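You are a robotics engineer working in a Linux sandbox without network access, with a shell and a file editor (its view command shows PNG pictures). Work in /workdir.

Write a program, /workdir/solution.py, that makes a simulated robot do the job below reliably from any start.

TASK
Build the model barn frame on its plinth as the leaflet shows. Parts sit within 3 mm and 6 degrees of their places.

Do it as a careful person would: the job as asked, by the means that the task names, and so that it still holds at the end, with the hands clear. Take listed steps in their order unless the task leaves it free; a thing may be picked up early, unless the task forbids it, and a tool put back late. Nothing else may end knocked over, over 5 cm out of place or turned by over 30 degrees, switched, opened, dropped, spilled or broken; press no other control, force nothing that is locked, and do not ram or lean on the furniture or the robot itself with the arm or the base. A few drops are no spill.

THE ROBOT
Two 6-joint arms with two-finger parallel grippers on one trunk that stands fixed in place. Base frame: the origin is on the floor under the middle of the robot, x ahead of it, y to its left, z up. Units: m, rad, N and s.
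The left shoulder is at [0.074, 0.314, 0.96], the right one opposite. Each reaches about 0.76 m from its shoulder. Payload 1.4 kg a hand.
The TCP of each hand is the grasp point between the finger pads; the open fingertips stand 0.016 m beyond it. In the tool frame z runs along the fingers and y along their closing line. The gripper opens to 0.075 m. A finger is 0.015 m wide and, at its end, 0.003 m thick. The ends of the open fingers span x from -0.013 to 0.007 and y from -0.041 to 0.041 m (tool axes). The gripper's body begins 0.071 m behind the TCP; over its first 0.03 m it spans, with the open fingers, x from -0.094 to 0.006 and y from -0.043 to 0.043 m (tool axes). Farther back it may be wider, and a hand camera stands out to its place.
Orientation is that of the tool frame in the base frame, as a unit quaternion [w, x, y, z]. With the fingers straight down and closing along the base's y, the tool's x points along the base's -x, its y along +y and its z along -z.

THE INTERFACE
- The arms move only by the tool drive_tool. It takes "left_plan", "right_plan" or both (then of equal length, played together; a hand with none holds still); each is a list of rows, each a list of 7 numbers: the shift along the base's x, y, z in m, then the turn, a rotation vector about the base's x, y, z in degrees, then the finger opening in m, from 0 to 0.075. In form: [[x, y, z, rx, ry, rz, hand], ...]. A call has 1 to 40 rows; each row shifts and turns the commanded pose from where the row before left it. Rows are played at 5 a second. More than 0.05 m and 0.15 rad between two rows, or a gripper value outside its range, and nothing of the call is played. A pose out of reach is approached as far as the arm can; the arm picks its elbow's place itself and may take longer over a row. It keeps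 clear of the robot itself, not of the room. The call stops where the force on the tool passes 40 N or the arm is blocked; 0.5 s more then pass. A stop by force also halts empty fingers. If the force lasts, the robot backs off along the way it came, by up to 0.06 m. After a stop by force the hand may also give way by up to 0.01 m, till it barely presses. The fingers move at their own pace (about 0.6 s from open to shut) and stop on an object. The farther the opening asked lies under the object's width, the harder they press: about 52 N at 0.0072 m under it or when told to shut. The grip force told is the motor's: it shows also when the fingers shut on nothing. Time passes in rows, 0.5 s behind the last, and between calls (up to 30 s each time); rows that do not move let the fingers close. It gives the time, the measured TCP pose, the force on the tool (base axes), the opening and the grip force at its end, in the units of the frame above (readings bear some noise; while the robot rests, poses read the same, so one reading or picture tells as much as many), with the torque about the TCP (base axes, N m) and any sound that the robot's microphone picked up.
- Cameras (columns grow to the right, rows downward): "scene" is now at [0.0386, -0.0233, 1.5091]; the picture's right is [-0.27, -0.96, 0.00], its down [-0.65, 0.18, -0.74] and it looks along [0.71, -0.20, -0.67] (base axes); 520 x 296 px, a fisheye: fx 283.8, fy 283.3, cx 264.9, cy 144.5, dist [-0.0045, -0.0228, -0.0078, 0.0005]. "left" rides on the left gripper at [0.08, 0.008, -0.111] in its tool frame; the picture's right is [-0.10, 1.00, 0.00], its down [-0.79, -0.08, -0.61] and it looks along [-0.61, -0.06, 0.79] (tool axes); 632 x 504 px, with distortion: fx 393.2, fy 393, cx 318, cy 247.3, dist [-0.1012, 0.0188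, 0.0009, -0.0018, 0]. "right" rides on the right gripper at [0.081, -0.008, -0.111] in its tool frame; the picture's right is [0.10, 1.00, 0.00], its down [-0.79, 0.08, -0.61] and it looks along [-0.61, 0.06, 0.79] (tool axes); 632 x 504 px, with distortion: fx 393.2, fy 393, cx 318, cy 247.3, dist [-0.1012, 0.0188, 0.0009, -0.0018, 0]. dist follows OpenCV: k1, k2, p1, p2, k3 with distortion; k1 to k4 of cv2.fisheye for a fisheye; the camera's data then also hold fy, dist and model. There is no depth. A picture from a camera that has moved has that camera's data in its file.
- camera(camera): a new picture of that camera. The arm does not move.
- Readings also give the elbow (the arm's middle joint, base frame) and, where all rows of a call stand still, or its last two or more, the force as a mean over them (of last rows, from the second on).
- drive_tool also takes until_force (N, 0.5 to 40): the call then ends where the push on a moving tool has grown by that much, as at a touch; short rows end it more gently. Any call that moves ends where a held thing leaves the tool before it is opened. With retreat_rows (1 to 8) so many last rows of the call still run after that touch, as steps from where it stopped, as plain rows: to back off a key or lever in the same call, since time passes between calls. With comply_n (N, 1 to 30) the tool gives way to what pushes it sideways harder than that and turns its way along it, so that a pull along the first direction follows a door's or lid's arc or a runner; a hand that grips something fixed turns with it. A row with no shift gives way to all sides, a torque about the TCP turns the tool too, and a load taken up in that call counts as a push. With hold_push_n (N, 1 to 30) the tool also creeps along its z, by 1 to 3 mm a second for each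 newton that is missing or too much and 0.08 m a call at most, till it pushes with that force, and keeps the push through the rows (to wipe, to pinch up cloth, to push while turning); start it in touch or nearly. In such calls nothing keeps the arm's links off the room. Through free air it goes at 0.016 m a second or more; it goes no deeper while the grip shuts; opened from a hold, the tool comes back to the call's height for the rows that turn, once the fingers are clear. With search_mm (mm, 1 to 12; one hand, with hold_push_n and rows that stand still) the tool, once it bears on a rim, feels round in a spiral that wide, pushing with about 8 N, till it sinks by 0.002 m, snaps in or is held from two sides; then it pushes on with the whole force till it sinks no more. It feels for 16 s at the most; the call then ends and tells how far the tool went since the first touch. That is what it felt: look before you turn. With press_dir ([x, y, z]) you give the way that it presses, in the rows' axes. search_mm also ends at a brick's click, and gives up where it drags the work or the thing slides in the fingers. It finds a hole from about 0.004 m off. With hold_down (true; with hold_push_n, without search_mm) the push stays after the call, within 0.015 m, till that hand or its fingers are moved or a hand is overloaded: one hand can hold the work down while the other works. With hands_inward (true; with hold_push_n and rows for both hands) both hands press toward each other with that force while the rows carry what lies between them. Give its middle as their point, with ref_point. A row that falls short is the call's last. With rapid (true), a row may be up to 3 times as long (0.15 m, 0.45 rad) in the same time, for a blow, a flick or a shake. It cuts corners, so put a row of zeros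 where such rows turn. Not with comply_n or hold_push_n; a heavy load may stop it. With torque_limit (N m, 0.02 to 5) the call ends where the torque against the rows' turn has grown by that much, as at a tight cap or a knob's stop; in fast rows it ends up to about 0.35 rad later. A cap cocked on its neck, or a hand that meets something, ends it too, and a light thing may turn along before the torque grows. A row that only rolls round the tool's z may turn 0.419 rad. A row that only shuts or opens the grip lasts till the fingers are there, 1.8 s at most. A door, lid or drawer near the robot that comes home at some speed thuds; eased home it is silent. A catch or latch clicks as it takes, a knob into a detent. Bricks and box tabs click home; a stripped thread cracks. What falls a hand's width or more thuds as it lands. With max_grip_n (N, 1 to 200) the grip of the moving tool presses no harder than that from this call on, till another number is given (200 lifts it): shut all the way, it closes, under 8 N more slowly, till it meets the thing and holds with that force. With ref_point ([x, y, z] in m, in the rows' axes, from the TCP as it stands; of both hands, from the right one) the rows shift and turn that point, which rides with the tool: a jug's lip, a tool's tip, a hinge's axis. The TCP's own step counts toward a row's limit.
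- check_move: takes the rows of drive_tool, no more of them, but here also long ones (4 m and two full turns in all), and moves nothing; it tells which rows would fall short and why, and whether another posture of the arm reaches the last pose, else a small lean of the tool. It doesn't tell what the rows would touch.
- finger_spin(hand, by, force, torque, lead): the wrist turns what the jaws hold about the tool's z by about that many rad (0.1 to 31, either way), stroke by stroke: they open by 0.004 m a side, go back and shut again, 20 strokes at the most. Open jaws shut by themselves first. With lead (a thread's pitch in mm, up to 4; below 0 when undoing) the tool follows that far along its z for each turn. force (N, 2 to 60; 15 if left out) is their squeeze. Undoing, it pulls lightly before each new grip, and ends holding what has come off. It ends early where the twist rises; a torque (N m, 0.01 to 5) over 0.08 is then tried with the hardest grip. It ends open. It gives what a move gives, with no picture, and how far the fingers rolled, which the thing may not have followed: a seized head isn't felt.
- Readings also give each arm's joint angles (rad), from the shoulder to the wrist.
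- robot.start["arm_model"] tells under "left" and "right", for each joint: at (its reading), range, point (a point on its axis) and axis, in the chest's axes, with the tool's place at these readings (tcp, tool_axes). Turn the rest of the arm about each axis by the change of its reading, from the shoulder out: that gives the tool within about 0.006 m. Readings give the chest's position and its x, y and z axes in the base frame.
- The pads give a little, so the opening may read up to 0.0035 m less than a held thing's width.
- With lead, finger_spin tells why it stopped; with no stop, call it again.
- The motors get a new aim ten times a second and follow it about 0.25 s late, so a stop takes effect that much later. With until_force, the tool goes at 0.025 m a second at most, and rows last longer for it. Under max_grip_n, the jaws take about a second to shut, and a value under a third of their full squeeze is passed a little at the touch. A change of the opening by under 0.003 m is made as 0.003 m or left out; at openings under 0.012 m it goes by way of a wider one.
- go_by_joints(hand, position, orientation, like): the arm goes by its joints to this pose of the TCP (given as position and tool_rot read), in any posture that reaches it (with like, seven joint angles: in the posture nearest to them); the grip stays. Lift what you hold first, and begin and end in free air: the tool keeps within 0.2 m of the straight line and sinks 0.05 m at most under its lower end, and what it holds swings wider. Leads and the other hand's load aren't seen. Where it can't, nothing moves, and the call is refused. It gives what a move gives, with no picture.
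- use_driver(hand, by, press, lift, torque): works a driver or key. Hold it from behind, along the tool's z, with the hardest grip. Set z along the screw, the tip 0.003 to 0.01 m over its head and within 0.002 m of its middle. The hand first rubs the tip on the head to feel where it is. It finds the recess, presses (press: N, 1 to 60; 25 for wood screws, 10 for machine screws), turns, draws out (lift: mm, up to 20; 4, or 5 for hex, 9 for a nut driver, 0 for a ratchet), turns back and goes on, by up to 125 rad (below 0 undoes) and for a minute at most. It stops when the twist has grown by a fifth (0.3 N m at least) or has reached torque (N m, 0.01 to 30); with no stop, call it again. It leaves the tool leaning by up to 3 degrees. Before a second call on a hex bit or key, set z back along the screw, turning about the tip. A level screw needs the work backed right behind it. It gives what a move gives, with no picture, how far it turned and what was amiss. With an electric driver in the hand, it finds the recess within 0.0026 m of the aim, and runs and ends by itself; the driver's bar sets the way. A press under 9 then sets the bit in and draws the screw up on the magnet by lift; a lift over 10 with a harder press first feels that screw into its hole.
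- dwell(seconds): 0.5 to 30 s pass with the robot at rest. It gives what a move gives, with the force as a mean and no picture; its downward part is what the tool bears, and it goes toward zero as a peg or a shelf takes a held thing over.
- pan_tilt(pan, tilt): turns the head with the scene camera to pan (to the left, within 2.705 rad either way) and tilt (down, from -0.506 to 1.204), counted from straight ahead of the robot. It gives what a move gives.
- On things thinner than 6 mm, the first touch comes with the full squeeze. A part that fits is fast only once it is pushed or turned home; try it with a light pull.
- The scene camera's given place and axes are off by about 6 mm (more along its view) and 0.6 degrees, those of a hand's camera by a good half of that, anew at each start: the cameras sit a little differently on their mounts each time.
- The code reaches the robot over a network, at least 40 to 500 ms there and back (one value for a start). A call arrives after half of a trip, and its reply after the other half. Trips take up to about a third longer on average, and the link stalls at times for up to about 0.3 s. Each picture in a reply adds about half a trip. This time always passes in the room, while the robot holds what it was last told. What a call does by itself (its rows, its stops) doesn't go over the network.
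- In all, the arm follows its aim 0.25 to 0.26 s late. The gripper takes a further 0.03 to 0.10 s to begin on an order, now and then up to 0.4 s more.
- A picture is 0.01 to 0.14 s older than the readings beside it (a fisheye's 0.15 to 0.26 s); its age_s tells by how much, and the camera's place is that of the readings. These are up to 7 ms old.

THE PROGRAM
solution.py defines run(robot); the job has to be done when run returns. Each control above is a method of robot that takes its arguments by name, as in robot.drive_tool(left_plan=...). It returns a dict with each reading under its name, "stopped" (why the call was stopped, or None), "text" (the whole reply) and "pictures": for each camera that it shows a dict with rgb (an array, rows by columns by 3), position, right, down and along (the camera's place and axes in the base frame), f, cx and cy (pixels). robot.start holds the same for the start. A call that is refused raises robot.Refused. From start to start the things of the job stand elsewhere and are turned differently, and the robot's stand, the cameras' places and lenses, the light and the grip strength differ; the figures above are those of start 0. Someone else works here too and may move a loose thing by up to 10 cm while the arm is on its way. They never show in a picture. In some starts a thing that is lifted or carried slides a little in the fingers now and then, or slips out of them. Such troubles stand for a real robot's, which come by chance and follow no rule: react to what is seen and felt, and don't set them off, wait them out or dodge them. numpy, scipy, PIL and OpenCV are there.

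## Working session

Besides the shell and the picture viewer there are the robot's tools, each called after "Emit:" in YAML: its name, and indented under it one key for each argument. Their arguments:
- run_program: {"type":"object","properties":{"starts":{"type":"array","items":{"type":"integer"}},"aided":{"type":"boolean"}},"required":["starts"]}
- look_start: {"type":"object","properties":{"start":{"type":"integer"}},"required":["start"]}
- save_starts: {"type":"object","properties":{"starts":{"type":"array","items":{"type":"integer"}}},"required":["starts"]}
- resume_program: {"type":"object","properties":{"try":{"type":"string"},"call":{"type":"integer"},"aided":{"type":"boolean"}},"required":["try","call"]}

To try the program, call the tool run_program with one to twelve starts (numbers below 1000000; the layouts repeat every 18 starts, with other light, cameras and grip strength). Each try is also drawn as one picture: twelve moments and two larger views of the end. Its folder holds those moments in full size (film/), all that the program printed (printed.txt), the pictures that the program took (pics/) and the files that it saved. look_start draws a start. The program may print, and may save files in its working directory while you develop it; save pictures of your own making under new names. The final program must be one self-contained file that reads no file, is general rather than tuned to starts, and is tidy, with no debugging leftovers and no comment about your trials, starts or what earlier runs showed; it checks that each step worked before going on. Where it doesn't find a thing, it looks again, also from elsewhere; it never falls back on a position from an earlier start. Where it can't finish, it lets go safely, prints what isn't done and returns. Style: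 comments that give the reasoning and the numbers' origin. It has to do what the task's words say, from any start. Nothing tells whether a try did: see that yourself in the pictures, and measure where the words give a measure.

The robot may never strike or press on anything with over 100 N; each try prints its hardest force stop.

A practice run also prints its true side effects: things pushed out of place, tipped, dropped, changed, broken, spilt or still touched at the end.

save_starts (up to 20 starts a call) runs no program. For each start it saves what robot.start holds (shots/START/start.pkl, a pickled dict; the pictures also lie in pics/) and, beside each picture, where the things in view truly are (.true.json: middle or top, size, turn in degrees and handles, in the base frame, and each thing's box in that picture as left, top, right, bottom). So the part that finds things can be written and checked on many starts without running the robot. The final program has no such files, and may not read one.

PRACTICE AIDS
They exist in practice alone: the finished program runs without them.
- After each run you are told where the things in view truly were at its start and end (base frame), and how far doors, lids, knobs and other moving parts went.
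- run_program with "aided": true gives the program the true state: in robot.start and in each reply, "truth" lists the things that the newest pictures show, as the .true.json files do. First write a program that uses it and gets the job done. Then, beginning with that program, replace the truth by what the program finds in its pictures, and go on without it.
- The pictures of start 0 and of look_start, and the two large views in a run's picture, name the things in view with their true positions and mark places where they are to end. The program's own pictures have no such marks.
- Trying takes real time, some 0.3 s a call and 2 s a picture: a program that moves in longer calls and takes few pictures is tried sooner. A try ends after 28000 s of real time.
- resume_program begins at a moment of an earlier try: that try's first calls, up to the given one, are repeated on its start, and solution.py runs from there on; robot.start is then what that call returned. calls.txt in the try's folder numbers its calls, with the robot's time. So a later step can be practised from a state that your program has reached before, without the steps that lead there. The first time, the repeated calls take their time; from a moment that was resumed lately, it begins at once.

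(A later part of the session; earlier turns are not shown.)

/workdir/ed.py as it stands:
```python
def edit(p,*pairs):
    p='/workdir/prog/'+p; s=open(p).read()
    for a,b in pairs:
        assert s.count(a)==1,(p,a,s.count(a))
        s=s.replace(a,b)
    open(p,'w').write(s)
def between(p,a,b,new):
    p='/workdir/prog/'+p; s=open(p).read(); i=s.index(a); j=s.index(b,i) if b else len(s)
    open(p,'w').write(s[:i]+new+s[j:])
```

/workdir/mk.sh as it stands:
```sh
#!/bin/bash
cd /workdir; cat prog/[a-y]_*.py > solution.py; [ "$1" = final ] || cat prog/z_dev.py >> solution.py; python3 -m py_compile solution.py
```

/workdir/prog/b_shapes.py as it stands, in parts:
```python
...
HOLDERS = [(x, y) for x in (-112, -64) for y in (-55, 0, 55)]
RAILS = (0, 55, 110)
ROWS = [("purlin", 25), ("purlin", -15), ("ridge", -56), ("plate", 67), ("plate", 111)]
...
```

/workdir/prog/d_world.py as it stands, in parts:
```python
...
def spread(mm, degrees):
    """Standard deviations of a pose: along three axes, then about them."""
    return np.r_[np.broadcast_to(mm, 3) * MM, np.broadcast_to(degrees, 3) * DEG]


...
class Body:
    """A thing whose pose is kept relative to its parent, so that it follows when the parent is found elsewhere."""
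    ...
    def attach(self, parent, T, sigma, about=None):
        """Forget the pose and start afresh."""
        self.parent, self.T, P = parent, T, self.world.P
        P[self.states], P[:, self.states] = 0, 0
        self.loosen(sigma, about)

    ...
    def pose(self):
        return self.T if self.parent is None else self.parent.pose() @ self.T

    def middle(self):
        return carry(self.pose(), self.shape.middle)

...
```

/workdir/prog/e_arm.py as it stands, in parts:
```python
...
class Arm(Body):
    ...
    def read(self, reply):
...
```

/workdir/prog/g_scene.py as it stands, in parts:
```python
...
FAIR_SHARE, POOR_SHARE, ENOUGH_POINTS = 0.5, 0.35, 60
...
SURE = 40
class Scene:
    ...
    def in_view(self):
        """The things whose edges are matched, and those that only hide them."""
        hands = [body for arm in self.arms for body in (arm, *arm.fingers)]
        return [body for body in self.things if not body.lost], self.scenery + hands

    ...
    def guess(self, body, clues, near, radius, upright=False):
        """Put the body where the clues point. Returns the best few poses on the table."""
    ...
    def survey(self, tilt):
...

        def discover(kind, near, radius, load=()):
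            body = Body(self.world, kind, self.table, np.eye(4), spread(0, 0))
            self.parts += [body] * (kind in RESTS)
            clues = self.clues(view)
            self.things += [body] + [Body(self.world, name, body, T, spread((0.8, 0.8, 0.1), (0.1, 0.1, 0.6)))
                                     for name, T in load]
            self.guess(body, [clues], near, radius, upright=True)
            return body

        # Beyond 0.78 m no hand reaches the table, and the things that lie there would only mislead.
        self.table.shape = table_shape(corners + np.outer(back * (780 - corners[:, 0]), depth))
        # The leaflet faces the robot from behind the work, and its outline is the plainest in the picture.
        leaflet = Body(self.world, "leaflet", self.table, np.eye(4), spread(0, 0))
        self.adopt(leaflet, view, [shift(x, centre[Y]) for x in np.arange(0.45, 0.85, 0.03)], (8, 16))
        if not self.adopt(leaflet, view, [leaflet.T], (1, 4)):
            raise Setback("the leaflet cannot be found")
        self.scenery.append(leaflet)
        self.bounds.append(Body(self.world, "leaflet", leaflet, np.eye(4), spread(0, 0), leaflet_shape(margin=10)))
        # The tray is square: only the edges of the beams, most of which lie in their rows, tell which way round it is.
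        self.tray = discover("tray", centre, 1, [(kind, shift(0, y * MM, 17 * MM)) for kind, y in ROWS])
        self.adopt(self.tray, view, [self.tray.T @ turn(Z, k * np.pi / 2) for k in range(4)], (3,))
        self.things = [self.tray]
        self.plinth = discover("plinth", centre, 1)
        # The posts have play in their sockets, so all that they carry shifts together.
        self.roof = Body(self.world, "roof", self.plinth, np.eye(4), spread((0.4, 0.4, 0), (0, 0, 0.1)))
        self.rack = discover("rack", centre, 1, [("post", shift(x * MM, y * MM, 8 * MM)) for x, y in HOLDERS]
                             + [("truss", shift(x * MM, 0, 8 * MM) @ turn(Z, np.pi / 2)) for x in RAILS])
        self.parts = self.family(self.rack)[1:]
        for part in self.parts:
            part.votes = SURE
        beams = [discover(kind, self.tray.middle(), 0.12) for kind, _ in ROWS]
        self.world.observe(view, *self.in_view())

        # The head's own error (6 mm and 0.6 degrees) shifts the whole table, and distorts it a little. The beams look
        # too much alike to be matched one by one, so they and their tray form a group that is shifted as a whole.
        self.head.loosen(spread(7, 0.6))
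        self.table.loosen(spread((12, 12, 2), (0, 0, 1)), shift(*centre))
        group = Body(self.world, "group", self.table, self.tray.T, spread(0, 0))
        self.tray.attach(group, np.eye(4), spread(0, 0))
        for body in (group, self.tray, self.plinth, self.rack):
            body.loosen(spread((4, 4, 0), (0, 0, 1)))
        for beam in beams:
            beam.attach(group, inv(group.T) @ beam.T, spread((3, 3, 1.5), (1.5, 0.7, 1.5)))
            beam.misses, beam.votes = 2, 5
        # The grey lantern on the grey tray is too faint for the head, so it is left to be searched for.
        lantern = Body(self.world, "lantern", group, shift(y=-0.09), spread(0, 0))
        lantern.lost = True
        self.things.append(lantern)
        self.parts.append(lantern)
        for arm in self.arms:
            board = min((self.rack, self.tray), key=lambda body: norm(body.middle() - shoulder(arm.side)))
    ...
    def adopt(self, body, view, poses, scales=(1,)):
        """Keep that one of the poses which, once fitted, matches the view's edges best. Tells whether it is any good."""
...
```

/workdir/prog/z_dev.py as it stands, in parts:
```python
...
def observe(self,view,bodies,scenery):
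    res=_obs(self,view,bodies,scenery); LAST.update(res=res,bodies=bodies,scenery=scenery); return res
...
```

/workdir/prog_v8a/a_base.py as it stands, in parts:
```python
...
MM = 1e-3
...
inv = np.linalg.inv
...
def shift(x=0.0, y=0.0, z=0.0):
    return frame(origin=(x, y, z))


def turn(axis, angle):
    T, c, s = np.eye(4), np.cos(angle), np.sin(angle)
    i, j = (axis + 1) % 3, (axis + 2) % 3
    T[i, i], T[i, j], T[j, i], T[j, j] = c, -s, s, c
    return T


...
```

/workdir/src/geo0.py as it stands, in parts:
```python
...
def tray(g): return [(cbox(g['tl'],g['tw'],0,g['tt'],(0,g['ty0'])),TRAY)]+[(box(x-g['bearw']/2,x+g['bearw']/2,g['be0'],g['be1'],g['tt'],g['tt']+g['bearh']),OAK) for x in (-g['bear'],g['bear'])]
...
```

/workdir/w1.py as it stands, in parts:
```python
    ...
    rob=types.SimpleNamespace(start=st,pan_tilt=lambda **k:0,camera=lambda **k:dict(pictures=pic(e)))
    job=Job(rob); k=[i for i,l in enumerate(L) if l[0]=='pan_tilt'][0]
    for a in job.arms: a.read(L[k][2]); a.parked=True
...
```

```bash
cd /workdir; cp -r prog prog_v10a; cat > /tmp/e.py <<'EOF'
exec(open('ed.py').read())
between('g_scene.py','        def discover(kind','        # Beyond 0.78','''        def discover(kind, load=()):
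            board, clues = Body(self.world, kind, self.table, np.eye(4), spread(0, 0)), self.clues(view)
            parts = [Body(self.world, name, board, T, spread((0.8, 0.8, 0.1), (0.1, 0.1, 0.6))) for name, T in load]
            self.things += [board] + parts
            self.parts += parts
            self.guess(board, [clues], centre, 1)
            return board

''')
between('g_scene.py','        self.tray = discover(','        # The head\'s own error','''        self.tray = discover("tray", [(kind, shift(0, y * MM, 17 * MM)) for kind, y in ROWS])
        self.adopt(self.tray, view, [self.tray.T @ turn(Z, k * np.pi / 2) for k in range(4)], (3,))
        beams = self.parts[:]
        self.plinth = discover("plinth")
        # The posts have play in their sockets, so all that they carry shifts together.
        self.roof = Body(self.world, "roof", self.plinth, np.eye(4), spread((0.4, 0.4, 0), (0, 0, 0.1)))
        self.rack = discover("rack", [("post", shift(x * MM, y * MM, 8 * MM)) for x, y in HOLDERS]
                             + [("truss", shift(x * MM, 0, 8 * MM) @ turn(Z, np.pi / 2)) for x in RAILS])
        fits = self.world.observe(view, *self.in_view())
        for part in self.parts:
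            part.lost, part.votes = part in beams and fits[part].share < POOR_SHARE, SURE
        print("FITS", *["%s %d/%.2f" % (b.kind[:2], fits[b].count, fits[b].share) for b in beams], file=sys.stderr, end=" ")
        for beam in beams:
            if beam.lost:
                self.guess(beam, [self.clues(view)], self.tray.middle(), 0.12, upright=True)
                beam.lost = False
        self.world.observe(view, *self.in_view())

''')
edit('g_scene.py',("beam.attach(group, inv(group.T) @ beam.T, spread","beam.attach(group, inv(group.pose()) @ beam.pose(), spread"))
EOF
python /tmp/e.py; ./mk.sh
(python w1.py 0 'runs/02[1-8]_*' > tmp/o0 2>&1 &  python w1.py 1 'runs/02[1-8]_*' > tmp/o1 2>&1; wait); cat tmp/o0 tmp/o1 | sed 's/\[.*tray yaw//; s/lant.*//; s/FITS//' | awk '{print $12,$0}' | sort | cut -d' ' -f2- | sed 's/ 0.._start/ #/; s/url//g; s/idg//; s/lat//g'
```

```text
 0 #302  p 0 p 0 r 1 p 0 p 0 plin 2 
 0 #420  p 2 p 2 r 2 p 2 p 1 plin 0 
 -3 #414  p 12 p 13 r 14 p 11 p 10 plin 13 
 1 #402  p 9 p 8 r 8 p 54 p 10 plin 14 
 1 #409  p 10 p 10 r 11 p 10 p 10 plin 20 
 5 #418  p 10 p 9 r 9 p 10 p 10 plin 12 
 -3 #108  p 11 p 10 r 10 p 11 p 11 plin 14 
 5 #105  p 12 p 13 r 13 p 12 p 11 plin 8 
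 3 #109  p 13 p 13 r 13 p 12 p 12 plin 13 
 4 #307  p 13 p 13 r 14 p 13 p 12 plin 12 
 -0 #301  p 13 p 13 r 13 p 13 p 13 plin 13 
 -1 #304  p 14 p 14 r 15 p 13 p 13 plin 12 
 0 #212  p 13 p 13 r 13 p 13 p 13 plin 9 
 4 #404  p 15 p 15 r 18 p 14 p 13 plin 9 
 -180 #407  p 13 p 13 r 12 p 14 p 14 plin 10 
 -4 #218  p 19 p 14 r 13 p 15 p 14 plin 17 
 -4 #218  p 11 p 14 r 13 p 15 p 14 plin 16 
 -4 #306  p 15 p 15 r 16 p 14 p 14 plin 10 
 -6 #305  p 13 p 13 r 16 p 13 p 14 plin 14 
 1 #403  p 14 p 13 r 14 p 14 p 14 plin 13 
 1 #405  p 14 p 14 r 14 p 14 p 14 plin 12 
 -3 #216  p 23 p 28 r 17 p 75 p 15 plin 10 
 0 #104  p 16 p 16 r 16 p 16 p 16 plin 16 
 0 #104  p 16 p 16 r 16 p 16 p 16 plin 16 
 -3 #102  p 5 p 5 r 5 p 4 p 3 plin 5 
 -7 #215  p 2 p 1 r 15 p 3 p 3 plin 0 
 1 #401  p 3 p 4 r 4 p 3 p 3 plin 4 
 6 #303  p 4 p 3 r 3 p 4 p 3 plin 5 
 -2 #106  p 4 p 4 r 3 p 4 p 4 plin 5 
 -2 #412  p 4 p 4 r 5 p 4 p 4 plin 5 
 -4 #200  p 4 p 3 r 2 p 4 p 4 plin 6 
 -0 #208  p 5 p 6 r 16 p 5 p 5 plin 6 
 -0 #208  p 5 p 6 r 14 p 5 p 5 plin 3 
 -4 #408  p 4 p 3 r 4 p 4 p 5 plin 9 
 -4 #416  p 5 p 6 r 5 p 5 p 5 plin 4 
 3 #415  p 5 p 5 r 5 p 5 p 5 plin 5 
 5 #202  p 6 p 6 r 5 p 6 p 5 plin 5 
 0 #419  p 6 p 6 r 7 p 6 p 6 plin 6 
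 0 #100  p 8 p 8 r 69 p 8 p 7 plin 5 
 0 #406  p 7 p 3 r 93 p 7 p 7 plin 4 
 -6 #107  p 9 p 10 r 12 p 8 p 8 plin 7 
 0 #417  p 9 p 9 r 9 p 9 p 8 plin 8 
 4 #411  p 29 p 10 r 9 p 9 p 8 plin 7 
 -6 #413  p 9 p 8 r 11 p 9 p 9 plin 10 
 0 #410  p 9 p 9 r 9 p 9 p 9 plin 4 
 1 #103  p 9 p 9 r 10 p 9 p 9 plin 7 
 pu 43/0.72 pu 36/0.71 ri 31/0.04 pl 31/0.52 pl 79/0.52 FITS pu 59/0.61 pu 87/0.68 ri 110/0.64 pl 27/0.58 pl 25/0.55 FITS pu 15/0.65 pu 30/0.74 ri 105/0.61 pl 9/0.75 pl 34/0.71 FITS pu 50/0.72 pu 70/0.65 ri 80/0.02 pl 39/0.54 pl 28/0.59 FITS pu 62/0.62 pu 62/0.64 ri 83/0.64 pl 70/0.51 pl 77/0.52 FITS pu 15/0.70 pu 33/0.70 ri 101/0.72 pl 10/0.60 pl 35/0.77 FITS pu 73/0.67 pu 78/0.71 ri 109/0.74 pl 88/0.77 pl 84/0.75 FITS pu 21/0.67 pu 61/0.59 ri 104/0.72 pl 12/0.63 pl 26/0.61 FITS pu 0/0.00 pu 0/0.00 ri 41/0.73 pl 0/0.00 pl 3/0.87 FITS pu 86/0.68 pu 89/0.70 ri 109/0.25 pl 81/0.47 pl 79/0.60 FITS pu 37/0.69 pu 53/0.65 ri 115/0.73 pl 36/0.55 pl 60/0.56 FITS pu 20/0.15 pu 33/0.49 ri 70/0.59 pl 49/0.71 pl 40/0.64 FITS pu 65/0.66 pu 65/0.72 ri 77/0.26 pl 83/0.58 pl 83/0.69 FITS pu 93/0.61 pu 62/0.66 ri 82/0.70 pl 99/0.69 pl 58/0.74 FITS pu 21/0.70 pu 74/0.75 ri 115/0.65 pl 0/0.00 pl 11/0.41 FITS pu 86/0.58 pu 101/0.67 ri 121/0.15 pl 86/0.64 pl 94/0.42 FITS pu 39/0.47 pu 30/0.35 ri 28/0.09 pl 40/0.53 pl 82/0.49 FITS pu 80/0.70 pu 85/0.70 ri 106/0.71 pl 85/0.38 pl 79/0.50 FITS pu 62/0.64 pu 75/0.62 ri 102/0.65 pl 24/0.61 pl 9/0.83 FITS pu 63/0.70 pu 66/0.69 ri 79/0.03 pl 83/0.72 pl 85/0.71 FITS pu 61/0.55 pu 62/0.48 ri 92/0.47 pl 73/0.52 pl 72/0.63 FITS pu 60/0.30 pu 67/0.57 ri 78/0.64 pl 74/0.59 pl 77/0.39 FITS pu 69/0.66 pu 78/0.68 ri 113/0.74 pl 87/0.68 pl 87/0.72 FITS pu 92/0.65 pu 93/0.70 ri 111/0.76 pl 94/0.38 pl 80/0.36  0 #101  p 0 p 0 r 4 p 0 p 0 plin 2 
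 pu 45/0.70 pu 65/0.65 ri 121/0.14 pl 41/0.68 pl 63/0.62 FITS pu 80/0.58 pu 87/0.67 ri 117/0.63 pl 86/0.58 pl 84/0.50 FITS pu 97/0.25 pu 99/0.67 ri 119/0.74 pl 98/0.57 pl 82/0.55 FITS pu 64/0.59 pu 63/0.55 ri 76/0.24 pl 77/0.56 pl 84/0.56 FITS pu 74/0.61 pu 68/0.68 ri 92/0.72 pl 92/0.60 pl 69/0.75 FITS pu 64/0.22 pu 61/0.62 ri 75/0.67 pl 77/0.61 pl 73/0.59 FITS pu 84/0.68 pu 88/0.70 ri 110/0.25 pl 83/0.49 pl 78/0.61 FITS pu 37/0.60 pu 63/0.67 ri 75/0.25 pl 15/0.62 pl 6/0.76 FITS pu 60/0.33 pu 60/0.61 ri 75/0.55 pl 76/0.62 pl 75/0.59 FITS pu 61/0.24 pu 61/0.62 ri 75/0.65 pl 75/0.59 pl 79/0.63 FITS pu 70/0.66 pu 77/0.72 ri 104/0.75 pl 27/0.74 pl 20/0.60 FITS pu 68/0.68 pu 71/0.67 ri 77/0.03 pl 83/0.66 pl 86/0.73 FITS pu 60/0.64 pu 63/0.73 ri 70/0.77 pl 78/0.58 pl 75/0.59 FITS pu 90/0.74 pu 97/0.74 ri 113/0.77 pl 85/0.58 pl 80/0.58 FITS pu 86/0.63 pu 88/0.71 ri 106/0.77 pl 87/0.47 pl 80/0.47 FITS pu 33/0.74 pu 44/0.75 ri 91/0.63 pl 65/0.55 pl 53/0.58 FITS pu 88/0.68 pu 84/0.69 ri 20/0.33 pl 109/0.14 pl 90/0.16 FITS pu 34/0.73 pu 89/0.74 ri 112/0.68 pl 22/0.65 pl 20/0.58 FITS pu 34/0.19 pu 67/0.54 ri 116/0.74 pl 28/0.67 pl 51/0.52 FITS pu 65/0.69 pu 62/0.70 ri 74/0.27 pl 86/0.74 pl 84/0.61 FITS pu 52/0.76 pu 73/0.70 ri 119/0.80 pl 33/0.63 pl 58/0.74 FITS pu 90/0.66 pu 91/0.71 ri 108/0.65 pl 86/0.51 pl 83/0.40 FITS pu 87/0.68 pu 94/0.77 ri 120/0.76 pl 91/0.69 pl 86/0.69 
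```

```bash
cd /workdir; sed -i "s/k=\[i for i,l in enumerate(L) if l\[0\]=='pan_tilt'\]\[0\]/k=[i for i,l in enumerate(L) if l[0]=='camera'][0]-1/" w1.py; sed -i 's/, file=sys.stderr, end=" ")/, file=sys.__stdout__, end=" ")/' prog/g_scene.py; ./mk.sh
(python w1.py 0 'runs/02[1-8]_*' > tmp/o0 2>&1 &  python w1.py 1 'runs/02[1-8]_*' > tmp/o1 2>&1; wait); cat tmp/o0 tmp/o1 | sed -E 's/\[.*tray yaw//; s/lant.*//; s/FITS//; s/ 0.._start/ #/; s/url//g; s/idg//; s/lat//g; s/ (pu|ri|pl) / /g; s/0\././g'
```

```text
 86/.66 94/.68 106/.25 83/.53 77/.53  -0 #100  p 8 p 9 r 17 p 8 p 7 plin 9 
 84/.64 87/.68 109/.63 74/.57 79/.50  -3 #102  p 4 p 4 r 5 p 3 p 2 plin 2 
 70/.64 71/.70 105/.69 85/.62 83/.69  -0 #104  p 16 p 16 r 16 p 16 p 16 plin 16 
 68/.71 70/.65 77/.02 86/.56 84/.64  -2 #106  p 4 p 3 r 2 p 3 p 4 plin 4 
 62/.61 62/.64 83/.63 69/.49 77/.52  -3 #108  p 11 p 10 r 10 p 11 p 11 plin 15 
 69/.68 71/.71 106/.74 90/.78 88/.75  0 #104  p 16 p 16 r 16 p 16 p 16 plin 16 
 72/.67 78/.72 111/.74 88/.77 84/.75  5 #202  p 6 p 6 r 5 p 6 p 5 plin 5 
 67/.63 75/.64 104/.73 85/.59 87/.56  0 #212  p 12 p 12 r 12 p 11 p 11 plin 8 
 62/.66 60/.65 73/.68 78/.61 70/.60  -3 #216  p 15 p 15 r 15 p 15 p 14 plin 16 
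 85/.68 89/.71 110/.25 80/.49 80/.62  -0 #208  p 5 p 6 r 15 p 5 p 5 plin 5 
 81/.65 87/.65 115/.72 87/.62 86/.59  -0 #301  p 13 p 13 r 13 p 13 p 13 plin 13 
 92/.23 99/.69 123/.71 98/.59 91/.58  6 #303  p 7 p 3 r 3 p 4 p 4 plin 5 
 65/.66 65/.72 77/.26 83/.58 83/.70  -6 #305  p 13 p 13 r 19 p 13 p 14 plin 14 
 108/.60 100/.69 125/.74 110/.68 90/.72  3 #307  p 14 p 14 r 15 p 13 p 13 plin 12 
 91/.72 93/.71 114/.70 97/.52 92/.52  0 #402  p 9 p 9 r 9 p 9 p 10 plin 13 
 87/.58 103/.67 121/.15 86/.63 94/.42  4 #404  p 15 p 15 r 20 p 14 p 13 plin 8 
 84/.69 96/.67 110/.14 81/.37 79/.44  0 #406  p 3 p 4 r 20 p 4 p 4 plin 4 
 80/.70 86/.70 106/.71 85/.38 80/.50  -4 #408  p 4 p 3 r 4 p 4 p 5 plin 8 
 69/.67 75/.63 101/.62 83/.72 80/.68  0 #410  p 8 p 9 r 9 p 8 p 7 plin 9 
 64/.70 66/.69 81/.04 83/.72 83/.69  -2 #412  p 4 p 4 r 5 p 4 p 4 plin 5 
 61/.57 64/.48 90/.49 73/.52 72/.63  -3 #414  p 12 p 13 r 13 p 11 p 10 plin 11 
 59/.29 67/.56 79/.64 74/.59 78/.39  -4 #416  p 5 p 6 r 5 p 5 p 5 plin 3 
 70/.67 78/.68 113/.74 87/.68 87/.72  5 #418  p 10 p 9 r 9 p 10 p 10 plin 13 
 91/.66 92/.70 111/.76 95/.38 81/.35  0 #420  p 2 p 2 r 2 p 2 p 1 plin 0 
 78/.63 88/.67 119/.12 87/.63 83/.55  0 #101  p 1 p 1 r 3 p 1 p 1 plin 0 
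 80/.59 86/.66 117/.63 86/.59 84/.50  1 #103  p 9 p 9 r 10 p 9 p 9 plin 8 
 97/.24 99/.67 118/.74 98/.57 81/.56  5 #105  p 15 p 13 r 13 p 12 p 11 plin 7 
 64/.58 63/.55 76/.25 77/.56 84/.56  -6 #107  p 9 p 10 r 15 p 8 p 8 plin 7 
 109/.67 103/.70 123/.77 108/.63 83/.74  4 #109  p 13 p 13 r 13 p 12 p 12 plin 12 
 65/.22 62/.61 76/.65 77/.61 73/.59  -4 #200  p 2 p 3 r 2 p 4 p 4 plin 6 
 85/.67 88/.69 108/.25 83/.45 78/.60  -0 #208  p 5 p 6 r 15 p 5 p 5 plin 3 
 64/.63 64/.69 80/.22 86/.56 80/.47  -6 #215  p 0 p 1 r 9 p 1 p 1 plin 0 
 60/.33 60/.61 75/.55 76/.62 76/.58  -4 #218  p 11 p 14 r 13 p 15 p 14 plin 16 
 62/.24 61/.62 75/.64 75/.60 79/.64  -4 #218  p 20 p 14 r 14 p 15 p 14 plin 16 
 70/.67 77/.73 104/.79 84/.66 82/.72  0 #302  p 0 p 0 r 0 p 0 p 0 plin 2 
 68/.68 71/.67 76/.03 83/.66 86/.73  -1 #304  p 14 p 14 r 16 p 13 p 13 plin 12 
 59/.64 62/.73 73/.77 79/.56 74/.59  -4 #306  p 15 p 15 r 16 p 14 p 14 plin 13 
 91/.74 97/.75 115/.77 85/.59 80/.58  1 #401  p 3 p 4 r 4 p 3 p 3 plin 4 
 86/.63 87/.71 106/.76 87/.47 80/.46  1 #403  p 14 p 13 r 14 p 14 p 14 plin 15 
 92/.68 102/.67 122/.73 95/.55 90/.61  1 #405  p 14 p 14 r 15 p 14 p 14 plin 12 
 84/.69 92/.68 118/.14 83/.76 87/.78  0 #407  p 12 p 12 r 15 p 12 p 12 plin 11 
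 74/.71 89/.75 114/.68 88/.73 88/.70  1 #409  p 10 p 10 r 11 p 10 p 10 plin 10 
 95/.25 102/.69 119/.78 95/.62 84/.62  5 #411  p 9 p 9 r 9 p 8 p 8 plin 7 
 64/.69 62/.71 74/.27 86/.74 84/.61  -6 #413  p 9 p 8 r 17 p 9 p 9 plin 10 
 102/.73 105/.75 119/.80 97/.71 87/.74  2 #415  p 4 p 4 r 5 p 4 p 5 plin 5 
 90/.66 93/.70 109/.65 86/.50 80/.41  0 #417  p 9 p 9 r 9 p 9 p 9 plin 8 
 87/.68 94/.77 120/.76 91/.69 86/.69  0 #419  p 6 p 6 r 7 p 6 p 6 plin 6 
```

```bash
cd /workdir; sed -i '/print("FITS"/d' prog/g_scene.py; ./mk.sh; cat prog/a_base.py prog/e_arm.py; sed -n '200,$p' prog/c_view.py; cat mk.sh
```

```text
"""Build the model barn frame: six posts, two wall plates, three trusses, two purlins, the ridge and the lantern.

The fits leave about 2 mm of lead-in, while the arms' readings are off by far more. So the program keeps a model
of every part, matches the models' edges to each picture, and lets one Kalman filter estimate the parts' poses
together with the errors of the arms and cameras. Each part is then picked, hovered over its place until the
picture shows it in line, lowered, and checked.

Poses are 4 x 4 matrices in metres. Shapes are written in millimetres, as measured in the hand cameras' pictures.
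"""
import collections
import contextlib
import itertools

import cv2
import numpy as np
from scipy.spatial import ConvexHull
from scipy.spatial.transform import Rotation

MM = 1e-3
DEG = np.pi / 180
X, Y, Z = range(3)
RNG = np.random.default_rng(0)
inv = np.linalg.inv
norm = np.linalg.norm


class Setback(Exception):
    """A step did not work; the caller may try it another way."""


# ---------------------------------------------------------------------------------------------------- frames

def frame(axes=np.eye(3), origin=(0, 0, 0)):
    T = np.eye(4)
    T[:3, :3], T[:3, 3] = axes, origin
    return T


def shift(x=0.0, y=0.0, z=0.0):
    return frame(origin=(x, y, z))


def turn(axis, angle):
    T, c, s = np.eye(4), np.cos(angle), np.sin(angle)
    i, j = (axis + 1) % 3, (axis + 2) % 3
    T[i, i], T[i, j], T[j, i], T[j, j] = c, -s, s, c
    return T


def carry(T, points):
    return np.asarray(points) @ T[:3, :3].T + T[:3, 3]


def rotvec(T):
    return Rotation.from_matrix(T[:3, :3]).as_rotvec()


def nudged(T, step):
    """T moved by step[:3] and turned about its own origin by step[3:], both in its parent's axes."""
    return frame(Rotation.from_rotvec(step[3:]).as_matrix() @ T[:3, :3], T[:3, 3] + step[:3])


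def offset(T, goal):
    """The step that nudges T onto goal."""
    return np.r_[goal[:3, 3] - T[:3, 3], rotvec(goal @ inv(T))]


def adjoint(T):
    """Takes a small motion given in the frame T to the same motion about the parent's origin."""
    A = np.zeros((6, 6))
    A[:3, :3] = A[3:, 3:] = T[:3, :3]
    A[:3, 3:] = np.cross(T[:3, 3], T[:3, :3].T).T
    return A


def heading(T):
    return np.arctan2(T[1, 0], T[0, 0])


def unit(v):
    return v / (norm(v, axis=-1, keepdims=True) + 1e-12)


# ------------------------------------------------------------------------------------------------ kinematics
# Lengths and ranges are those of robot.start["arm_model"], reduced to the six joints that move. The side is +1 for
# the left arm and -1 for the right one.

UPPER_ARM, FOREARM, WRIST_LINK, ELBOW_BEND, SHOULDER_OUT = 0.264, 0.2522, 0.0739, 0.2402, 0.02
WRIST_IN_TOOL = np.array([-0.044, 0, -0.1664])
JOINT_LOW = np.array([-2.583, -1.536, 0.035, -1.536, -1.536, -2.059])
JOINT_HIGH = np.array([2.583, 2.059, 3.054, 1.536, 1.536, 2.059])
JOINT_AXES = (Z, Y, Y, Y, X, Z)
LINKS = (shift(), shift(x=SHOULDER_OUT), shift(z=UPPER_ARM),
         turn(Y, -ELBOW_BEND) @ shift(z=FOREARM) @ turn(Y, ELBOW_BEND), shift(z=WRIST_LINK), shift())
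FINGERS_DOWN, WIDE_OPEN = turn(Y, np.pi), 0.075
# Folded out to the sides, the arms leave the head a view of the whole table, and stay clear of the walls.
PARKED = {side: np.array([32 * side, -12, 112, 78, 0, 32 * side]) * DEG for side in (1, -1)}


def shoulder(side):
    return np.array([0.06, 0.3 * side, 0.96])


def joint_frames(side, q):
    frames, T = [], shift(*shoulder(side))
    for link, axis, angle in zip(LINKS, JOINT_AXES, q):
        T = T @ link @ turn(axis, angle)
        frames.append(T)
    return frames


def tool_at(side, q):
    return joint_frames(side, q)[-1] @ shift(*-WRIST_IN_TOOL)


def joints_for(side, T, zero=0.0):
    """Joint angles for one or many tool poses, and the angle left to the nearest limit (below 0: out of reach).
    The limits hold for the motors, which read zero less than the true joints."""
    R = T[..., :3, :3]
    wx, wy, wz = np.moveaxis(T[..., :3, 3] + R @ WRIST_IN_TOOL - shoulder(side), -1, 0)
    swing = np.arctan2(wy, wx)
    c, s = np.cos(swing)[..., None], np.sin(swing)[..., None]
    out, across = c * R[..., 0, :] + s * R[..., 1, :], c * R[..., 1, :] - s * R[..., 0, :]
    slope = np.arctan2(out[..., 2], R[..., 2, 2]) % (2 * np.pi)
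    r, z = np.hypot(wx, wy) - SHOULDER_OUT - WRIST_LINK * np.sin(slope), wz - WRIST_LINK * np.cos(slope)
    cos_elbow = (r * r + z * z - UPPER_ARM ** 2 - FOREARM ** 2) / (2 * UPPER_ARM * FOREARM)
    elbow = np.arccos(np.clip(cos_elbow, -1, 1))
    lift = np.arctan2(r, z) - np.arctan2(FOREARM * np.sin(elbow), UPPER_ARM + FOREARM * np.cos(elbow))
    q = np.stack([swing, lift, elbow + ELBOW_BEND, slope - lift - elbow - ELBOW_BEND,
                  -np.arcsin(np.clip(across[..., 2], -1, 1)), np.arctan2(across[..., 0], across[..., 1])], -1)
    # A nearly straight elbow counts as a limit too: there a millimetre takes a large turn of the joints.
    motor = q - zero
    straight = 0.9 * (1 - np.maximum(cos_elbow, np.cos(np.maximum(motor[..., 2] - ELBOW_BEND, 0))))
    return q, np.minimum(np.minimum(motor - JOINT_LOW, JOINT_HIGH - motor).min(-1), straight)


# ------------------------------------------------------------------------------------------------------- arms

class Arm(Body):
    """An arm as a body: its pose is the true tool's, its states are the errors of its joint readings."""

    # Zero errors grow toward the wrist (the hand is 2 to 6 degrees off), each gear has some play, and a rest of
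    # about 2 mrad changes from place to place.
    ZERO = np.array([0.5, 0.5, 0.6, 2.5, 1.3, 2.5]) * DEG
    PLAY = np.array([0.3, 0.1, 0.1, 0.1, 0.15, 0.15]) * DEG
    REST = 0.002
    SAG = np.full(6, 0.6) * DEG
    # Friction keeps a sliding joint this far behind its aim; at the shoulder it grows with the load. Small steps stick
    # and slip, but a steady ramp repeats this lag to about 2 mrad.
    LAG = np.array([6, 23, 14, 12, 12, 9]) * 1e-3

    def __init__(self, world, robot, name):
        self.robot, self.name, self.side = robot, name, 1 if name == "left" else -1
        self.errors, self.motor, self.sense, self.held = np.zeros(24), None, np.zeros(6), None
        mount = Body(world, "mount", None, np.eye(4), spread(0, 0))
        mount.loosen(spread(15, (0.25, 1, 0)), shift(*shoulder(self.side)))
        super().__init__(world, "hand", mount, np.eye(4), np.r_[np.full(6, self.REST), self.ZERO, self.PLAY, self.SAG])
        self.fingers = [Body(world, "finger", self, np.eye(4), spread((0, 0.15, 0), 0), finger_shape(s, s == self.side))
                        for s in (1, -1)]
        self.opening, self.parked = WIDE_OPEN, False
        # The trim is learned from every move: an offset of the commanded pose, and each joint's extra lag either way.
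        self.trim, self.doubt = np.zeros(18), np.eye(18) * 0.004 ** 2
        self.anchor(robot.start)
        bracket = inv(self.told_pose(robot.start)) @ camera_pose(robot.start["pictures"][name])
        self.camera = Body(world, "camera", self, bracket, spread(3.5, 0.4))
        # The errors make up for one another so far that the fingertips lie within some millimetres of their readings.
        H = (adjoint(shift(*-self.T[:3, 3])) @ self.lever())[:3]
        world.P = world.P - world.P @ H.T @ inv(H @ world.P @ H.T + np.eye(3) * (4 * MM) ** 2) @ H @ world.P

    def told_pose(self, reply):
        w, x, y, z = reply[self.name + "_tool_rot"]
        return frame(Rotation.from_quat([x, y, z, w]).as_matrix(), reply[self.name + "_position"])

    def motors(self, reply):
        a, s = reply[self.name + "_joint angles"], -self.side
        return np.array([s * a[0], a[1], a[3], a[4], s * (a[5] - np.pi / 2), s * a[6]])

    def read(self, reply):
        motor = self.motors(reply)
        if self.motor is not None and (motor != self.motor).any():
            kept, rest = 0.85 * np.exp(-norm(motor - self.motor) / 0.5), slice(self.states.start, self.states.start + 6)
            self.errors[:6] *= kept
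            self.world.P[rest] *= kept
            self.world.P[:, rest] *= kept
            self.world.P[rest, rest] += (1 - kept ** 2) * self.REST ** 2 * np.eye(6)
        self.motor, self.width = motor, reply[self.name + "_grip_width"]
        for finger, sign in zip(self.fingers, (1, -1)):
            finger.attach(self, shift(y=sign * self.width / 2), spread((0, 0.15, 0), 0))
        self.correct(0)

    def terms(self, q, sense):
        """The joints' errors per state, in a posture and with each gear's play taken up in the given sense."""
        frames = joint_frames(self.side, q)
        weight_at = carry(frames[-1], [0.01, 0, 0.06])
        load = [np.cross(weight_at - T[:3, 3], [0, 0, -1]) @ T[:3, axis] / arm
                for T, axis, arm in zip(frames, JOINT_AXES, (1, 0.4, 0.25, 0.1, 0.05, 0.01))]
        return np.hstack([np.eye(6), np.eye(6), np.diag(sense), np.diag(load)])

    def correct(self, step):
        self.errors = self.errors + step
        self.q = self.motor + self.terms(self.motor, self.sense) @ self.errors
        self.T = tool_at(self.side, self.q)

    def axes(self, q):
        """The tool's small motion about the base frame's origin, per turn of each joint."""
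        return np.array([adjoint(T)[:, 3 + axis] for T, axis in zip(joint_frames(self.side, q), JOINT_AXES)]).T

    def lever(self):
        S = self.parent.lever()
        S[:, self.states] = adjoint(self.parent.T) @ self.axes(self.q) @ self.terms(self.motor, self.sense)
        return S

    def solids(self, T, width, load=None):
        """The shapes of forearm and hand with the tool at T, and of a load given as (shape, pose in the tool's frame)."""
        pieces = [(finger.shape, shift(y=sign * width / 2)) for finger, sign in zip(self.fingers, (1, -1))]
        pieces += [(self.shape, np.eye(4)), (self.camera.shape, self.camera.T)] + ([load] if load else [])
        elbow = self.parent.T @ joint_frames(self.side, self.solve(T)[0])[2]
        return [(shape, T @ place) for shape, place in pieces] + [(SHAPES["forearm"], elbow)]

    def load(self):
        return self.held and (self.held.shape, self.held.T)

    def tool(self, q):
        return self.parent.T @ tool_at(self.side, q)

    def solve(self, T):
        return joints_for(self.side, inv(self.parent.T) @ T, self.errors[6:12] + self.errors[18:] * [0, 1, 1, 0, 0, 0])

    def joints(self, T):
        q, margin = self.solve(T)
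        if margin < 0.01:
            raise Setback("the pose is out of reach")
        return q

    def anchor(self, reply):
        """At the start and after a stop, the robot counts its rows from where the arm is."""
        self.read(reply)
        self.aim, self.way, self.trim[:6] = self.motor, np.zeros(6), 0
        self.doubt[:6, :6] += np.diag(spread(4, 0.5)) ** 2

    def send(self, aims, rest=2, **options):
        """Play one row for each of the joints' aims, and some rows of rest."""
        poses, steps = [tool_at(self.side, q) for q in [self.aim, *aims]], []
        for step in map(offset, poses, poses[1:]):
            count = int(max(norm(step[:3]) / 0.045, norm(step[3:]) / 0.145)) + 1       # a row's limits
            steps += [step / count] * count
        steps += [np.zeros(6)] * rest
        rows = [[*map(float, np.r_[step[:3], step[3:] / DEG]), float(self.opening)] for step in steps]
        for first in range(0, len(rows), 40):
            reply = self.robot.drive_tool(**{self.name + "_plan": rows[first:first + 40]}, **options)
            if reply["stopped"] or any("reach" in key for key in reply):
                self.anchor(reply)
                # The fingers do their work even where the arm stands at the edge of its reach.
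                if reply["stopped"] or len(aims):
                    raise Setback(f"the {self.name} arm stopped: {reply['stopped'] or 'out of reach'}")
        self.aim = [self.aim, *aims][-1]
        self.sense = np.tanh((self.aim - self.motors(reply)) / 0.005)
        self.read(reply)
        if self.held and self.opening == 0 and self.width < 4 * MM:
            raise Setback(f"the {self.held.kind} has left the fingers")

    def trim_terms(self, q):
        return np.hstack([inv(adjoint(shift(*-tool_at(self.side, q)[:3, 3])) @ self.axes(q)),
                          np.diag(self.way < 0), np.diag(self.way > 0)])

    def learn(self, miss, slid, noise):
        """Update the trim by what the sliding joints missed. The tool's height scatters by 2 mm from call to call."""
        H = self.trim_terms(self.q)[slid]
        self.doubt += np.diag(np.r_[spread(0.5, 0.03), np.full(12, 0.001)]) ** 2
        scatter = np.outer(H[:, Z], H[:, Z]) * 0.002 ** 2 + np.eye(len(H)) * noise ** 2
        gain = self.doubt @ H.T @ inv(H @ self.doubt @ H.T + scatter)
        self.trim += gain @ miss[slid]
        self.doubt -= gain @ H @ self.doubt

    def move(self, path, rate, free=True):
        """Take the true arm through the postures in path, no joint faster than rate (rad a row). Only moves that end
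        in free air teach the trim."""
        def aim_for(posture):
            terms = self.terms(posture, self.way)
            lag = self.LAG * self.way * [1, 0.15 + 0.85 * abs(terms[1, 19]), 1, 1, 1, 1]
            return posture - terms @ self.errors + lag + self.trim_terms(posture) @ self.trim

        aims, q = [self.aim], self.q
        for goal in path:
            # A joint that reverses has its friction taken up first, so that all joints set off together.
            way = np.where(np.abs(goal - q) > 0.004, np.sign(goal - q), self.way)
            if (way != self.way).any():
                self.way = way
                aims.append(aim_for(q))
            start, end = aims[-1], aim_for(goal)
            step = offset(tool_at(self.side, start), tool_at(self.side, end))
            count = int(max(np.abs(end - start).max() / rate, norm(step[:3]) / 0.03, np.abs(end - start).sum() / 0.14)) + 1
            aims += list(np.linspace(start, end, count + 1)[1:])
            slid, q = np.abs(goal - q) > 0.015, goal
        self.send(aims[1:])
        if free and slid.any():
            self.learn(q - self.q, slid, 0.001 if rate < 0.012 else 0.004)

    def line(self, goal, rate=0.015, free=True):
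        """Move the tool straight to goal, in pieces of 20 mm, over which the joints' arcs are straight enough."""
        start = self.pose()
        step = offset(start, goal)
        count = int(norm(step[:3]) / 0.02) + 1
        self.move([self.joints(nudged(start, step * (k + 1) / count)) for k in range(count)], rate, free)

    def run_up(self, goal):
        """The posture from which to creep to goal: every joint gets 20 mrad of steady sliding at least, and in the
        sense in which it will go on when the tool is lowered further."""
        q = self.joints(goal)
        down = self.solve(shift(z=-0.012) @ goal)[0] - q
        return q - np.where(np.abs(down) > 0.003, np.sign(down), self.side) * np.maximum(np.abs(down), 0.02)

    def creep(self, goal):
        """Reach goal to about half a millimetre, from 12 mm above."""
        start, end = self.run_up(goal), self.joints(goal)
        if np.abs(start - self.q).max() > 0.008:
            self.move([start], 0.03)
        self.move([end], min(np.abs(end - start).max() / 5.5, 0.01))

    def grip(self, opening, force=40):
        self.opening = opening
        self.send([], rest=5, max_grip_n=force)

    def haul(self, goal):
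        """Drag what the hand grips to goal. Under some 10 N the soft joints trail by centimetres, so their aims are
        pushed on until they follow. The strain is taken off again at the end, or the hand would leap when it opens."""
        start, push = self.pose(), np.zeros(6)
        step = offset(start, goal)
        count = int(norm(step[:3]) / 0.015 + norm(step[3:]) / 0.12) + 1
        for k in range(1, count + 12):
            wanted = nudged(start, step * min(k / count, 1))
            left = offset(self.pose(), goal)
            if norm(left[:2]) < 4 * MM and abs(left[5]) < 2 * DEG:
                break
            aim = self.joints(wanted) - self.q + self.motor + push
            self.send(np.linspace(self.aim, aim, 5)[1:], rest=0)
            push = np.clip(push + 0.6 * np.clip(self.joints(wanted) - self.q, -0.08, 0.08), -0.4, 0.4)
        self.send(np.linspace(self.aim, self.motor, 12)[1:])
        self.way = np.zeros(6)
        t = steps[3:-3] + peak * 0.25 * (before - after) / np.minimum(before - 2 * at + after, -1e-6)
        power = (((ahead - behind) / ((ahead + behind) / 2 + 12)) ** 2).mean(2)[:, 1:-1]
        weight = peak * power / (power + 0.01) * np.exp(-0.5 * (t / spread) ** 2)
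        weight[self.red_ends] *= 1 - self.view.sample(self.view.inside_red, line[self.red_ends, 3:-3])
        best = np.arange(len(t)), weight.argmax(1)
        return t[best], weight[best]

    def search(self, chosen, flow, covariance):
        """The small motion, drawn from the covariance, that lays the chosen points best onto the picture's edges."""
        view, uv, bearing = self.view, self.view.pixels(self.points()[chosen]), self.bearing[chosen]
        values, vectors = np.linalg.eigh(covariance)
        root = vectors * np.sqrt(np.maximum(values, 0))
        lever = (flow @ root).reshape(-1, 6)

        def score(z, reach):
            u, v = np.round(uv + (z @ lever.T).reshape(len(z), -1, 2)).clip(0, view.size - 1).astype(int).T
            return view.edge_map(reach)[bearing[:, None], v, u].mean(0) - 0.002 * (z * z).sum(1)

        values, vectors = np.linalg.eigh(lever.T @ lever / len(uv))
        gain = np.sqrt(np.maximum(values, 1e-9))
        z = RNG.normal(size=(int(np.clip(4 * np.prod(1 + gain / 3), 200, 6000)), 6))
        z[0] = 0
        z = z[np.argsort(-score(z, 5))[:30]]
        for reach, pixels in ((5, 3), (5, 2), (2, 1.5), (2, 1), (2, 0.6), (2, 0.4)):
            trials = z[:, None] + (RNG.normal(size=(len(z), 24, 6)) * np.minimum(pixels / gain, 0.6)) @ vectors.T
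            trials[:, 0] = z
            scores = score(trials.reshape(-1, 6), reach).reshape(len(z), -1)
            z = trials[np.arange(len(z)), scores.argmax(1)]
        return root @ z[scores.max(1).argmax()], scores.max()


#!/bin/bash
cd /workdir; cat prog/[a-y]_*.py > solution.py; [ "$1" = final ] || cat prog/z_dev.py >> solution.py; python3 -m py_compile solution.py
```

```bash
cd /workdir; awk 'length>120{print FILENAME":"FNR": "$0}' prog/[a-y]_*.py | sed 's/prog.//'; python -m pyflakes --version; python -m pycodestyle --version
```

```text
b_shapes.py:115:     return Shape([(block(260, 260, 0, 8), BOARD)] + [(box((x - 5, x + 5), (-69, 124), (8, 17)), OAK) for x in (-55, 55)])
b_shapes.py:164:                   (box((-80, -8), (-36, 36), (-200, -105)), CASING), (box((-125, -80), (-33, 33), (-200, -135)), CASING),
b_shapes.py:180: SHAPES = {"stand": stand_shape(), "plinth": plinth_shape(), "rack": rack_shape(), "tray": tray_shape(), "leaflet": leaflet_shape(),
b_shapes.py:181:           "post": post_shape(), "plate": Shape([(block(224, 14, 0, 10), PINE)] + [hole(x, z) for x in (-96, 0, 96) for z in (10, 0.9)]),
c_view.py:114:                                             * np.clip(2 * np.cos(2 * angle - k * np.pi / 4) - 1, 0, 1)) for k in range(8)]
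c_view.py:116:             discs = [cv2.getStructuringElement(cv2.MORPH_ELLIPSE, (2 * round(r * reach) + 1,) * 2) for r in (0.5, 1, 1.5)]
c_view.py:117:             self.edge_maps[reach] = np.array([cv2.GaussianBlur(sum(cv2.dilate(m, d) for d in discs) / 3, (0, 0), reach / 3)
c_view.py:162:         owner, local, ends, points, tangents, uv, rays = (a[keep] for a in (owner, local, ends, points, tangents, uv, rays))
d_world.py:98:             chosen = RNG.permutation(np.repeat(np.arange(len(edges.owner)), members[edges.owner] * (1 + 6 * edges.ends)))[:300]
e_arm.py:78:         """The shapes of forearm and hand with the tool at T, and of a load given as (shape, pose in the tool's frame)."""
e_arm.py:156:             count = int(max(np.abs(end - start).max() / rate, norm(step[:3]) / 0.03, np.abs(end - start).sum() / 0.14)) + 1
g_scene.py:149:             body.loosen(spread((0.7, 0.3, 3), (1.5, 7, 1.5)) * min(1 + body.misses, 3), PINCH @ turn(Y, np.arctan2(up[X], up[Z])))
g_scene.py:160:         """The edges round the part's middle, or those of a post's peg, vote between its pose and the one that looks alike."""
g_scene.py:312:         """Keep that one of the poses which, once fitted, matches the view's edges best. Tells whether it is any good."""
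g_scene.py:315:         sigma = spread(2.5, np.clip(0.2 / body.shape.radius, 2, 6)) * ([1] * 6 if body in self.parts else [1, 1, 0, 0, 0, 1])
g_scene.py:320:             trials.append((sum(fit.count * (fit.share - POOR_SHARE) for fit in fits.values()), fits[body], self.world.save()))
j_job.py:10: # The leaflet's steps, as poses on the plinth (x, y, z in mm, quarter turns). The heights add up from the sockets' floor.
j_job.py:13:              ("post", SOCKETS, 14, 0), ("plate", [(0, -48), (0, 48)], 110, 0), ("truss", [(-96, 0), (0, 0), (96, 0)], 120, 1),
j_job.py:62:                 if np.ptp(heights) < 1 * MM and heights[0] < 0.01 and self.inset(carry(self.table.T @ T, ground)).min() > 0.01:
j_job.py:68:         """The first leg of the cheapest chain of grips that takes the part to one of the goals on the base, if need be by
j_job.py:103:         return np.array([shift(*RNG.uniform((0.25, -0.25, 0.85), (0.55, 0.25, 1.1))) @ turn(Z, RNG.uniform(0, 2 * np.pi))
j_job.py:123:             if clearance(*hands, 0.015) >= 0.015 <= clearance(sum(hands, [(beam.shape, poses[k])]), self.obstacles(beam), 0.015):
j_job.py:124:                 return offer, Leg(costs[k, index, turned], beam, taker, grip, turns[turned], None, None, opening, opening)
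j_job.py:146:         poses = [shift(x, middle + y, here[Z, 3]) @ turn(Z, heading(here) + a * DEG) for x in np.arange(0.32, 0.53, 0.015)
j_job.py:157:             if all(gap < -1 * MM or clearance([(SLAB, T) for T in way], [other], gap) >= gap for other, gap in zip(others, gaps)):
j_job.py:163:                         return Leg(cost[k], plinth, arm, grip, twin, self.table, inv(self.table.pose()) @ way[-1], opening, opening)
j_job.py:285:             # The picture tells a held part's height to 2 mm, while a part that is caught stands high by its whole depth.
j_job.py:402:             return (np.abs(carry(inv(self.plinth.pose()) @ part.pose(), part.shape.outline))[:, :2] < SLAB.high[:2]).all(1).any()
j_job.py:404:         urgent = [arm.held for arm in self.arms if arm.held] or sorted(filter(astray, loose), key=lambda p: -p.middle()[Z])[:1]
j_job.py:413:                     return min(legs, key=lambda leg: leg.cost + 20 * norm((leg.part.middle() - shoulder(leg.arm.side))[:2]))
j_job.py:424:             gaps = {other: clearance([(part.shape, part.pose())], [(other.shape, other.pose())], 0.06) for other in loose}
j_job.py:427:                     leg = self.plan(other, self.table, [T for T in self.stops(other) if norm(T[:3, 3] - part.middle()) > 0.2])
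j_job.py:502:         print(f"Not finished: {reason}. Not in place:", ", ".join(f"{count} x {kind}" for kind, count in missing.items()))
python3.13: No module named pyflakes
python3.13: No module named pycodestyle
```

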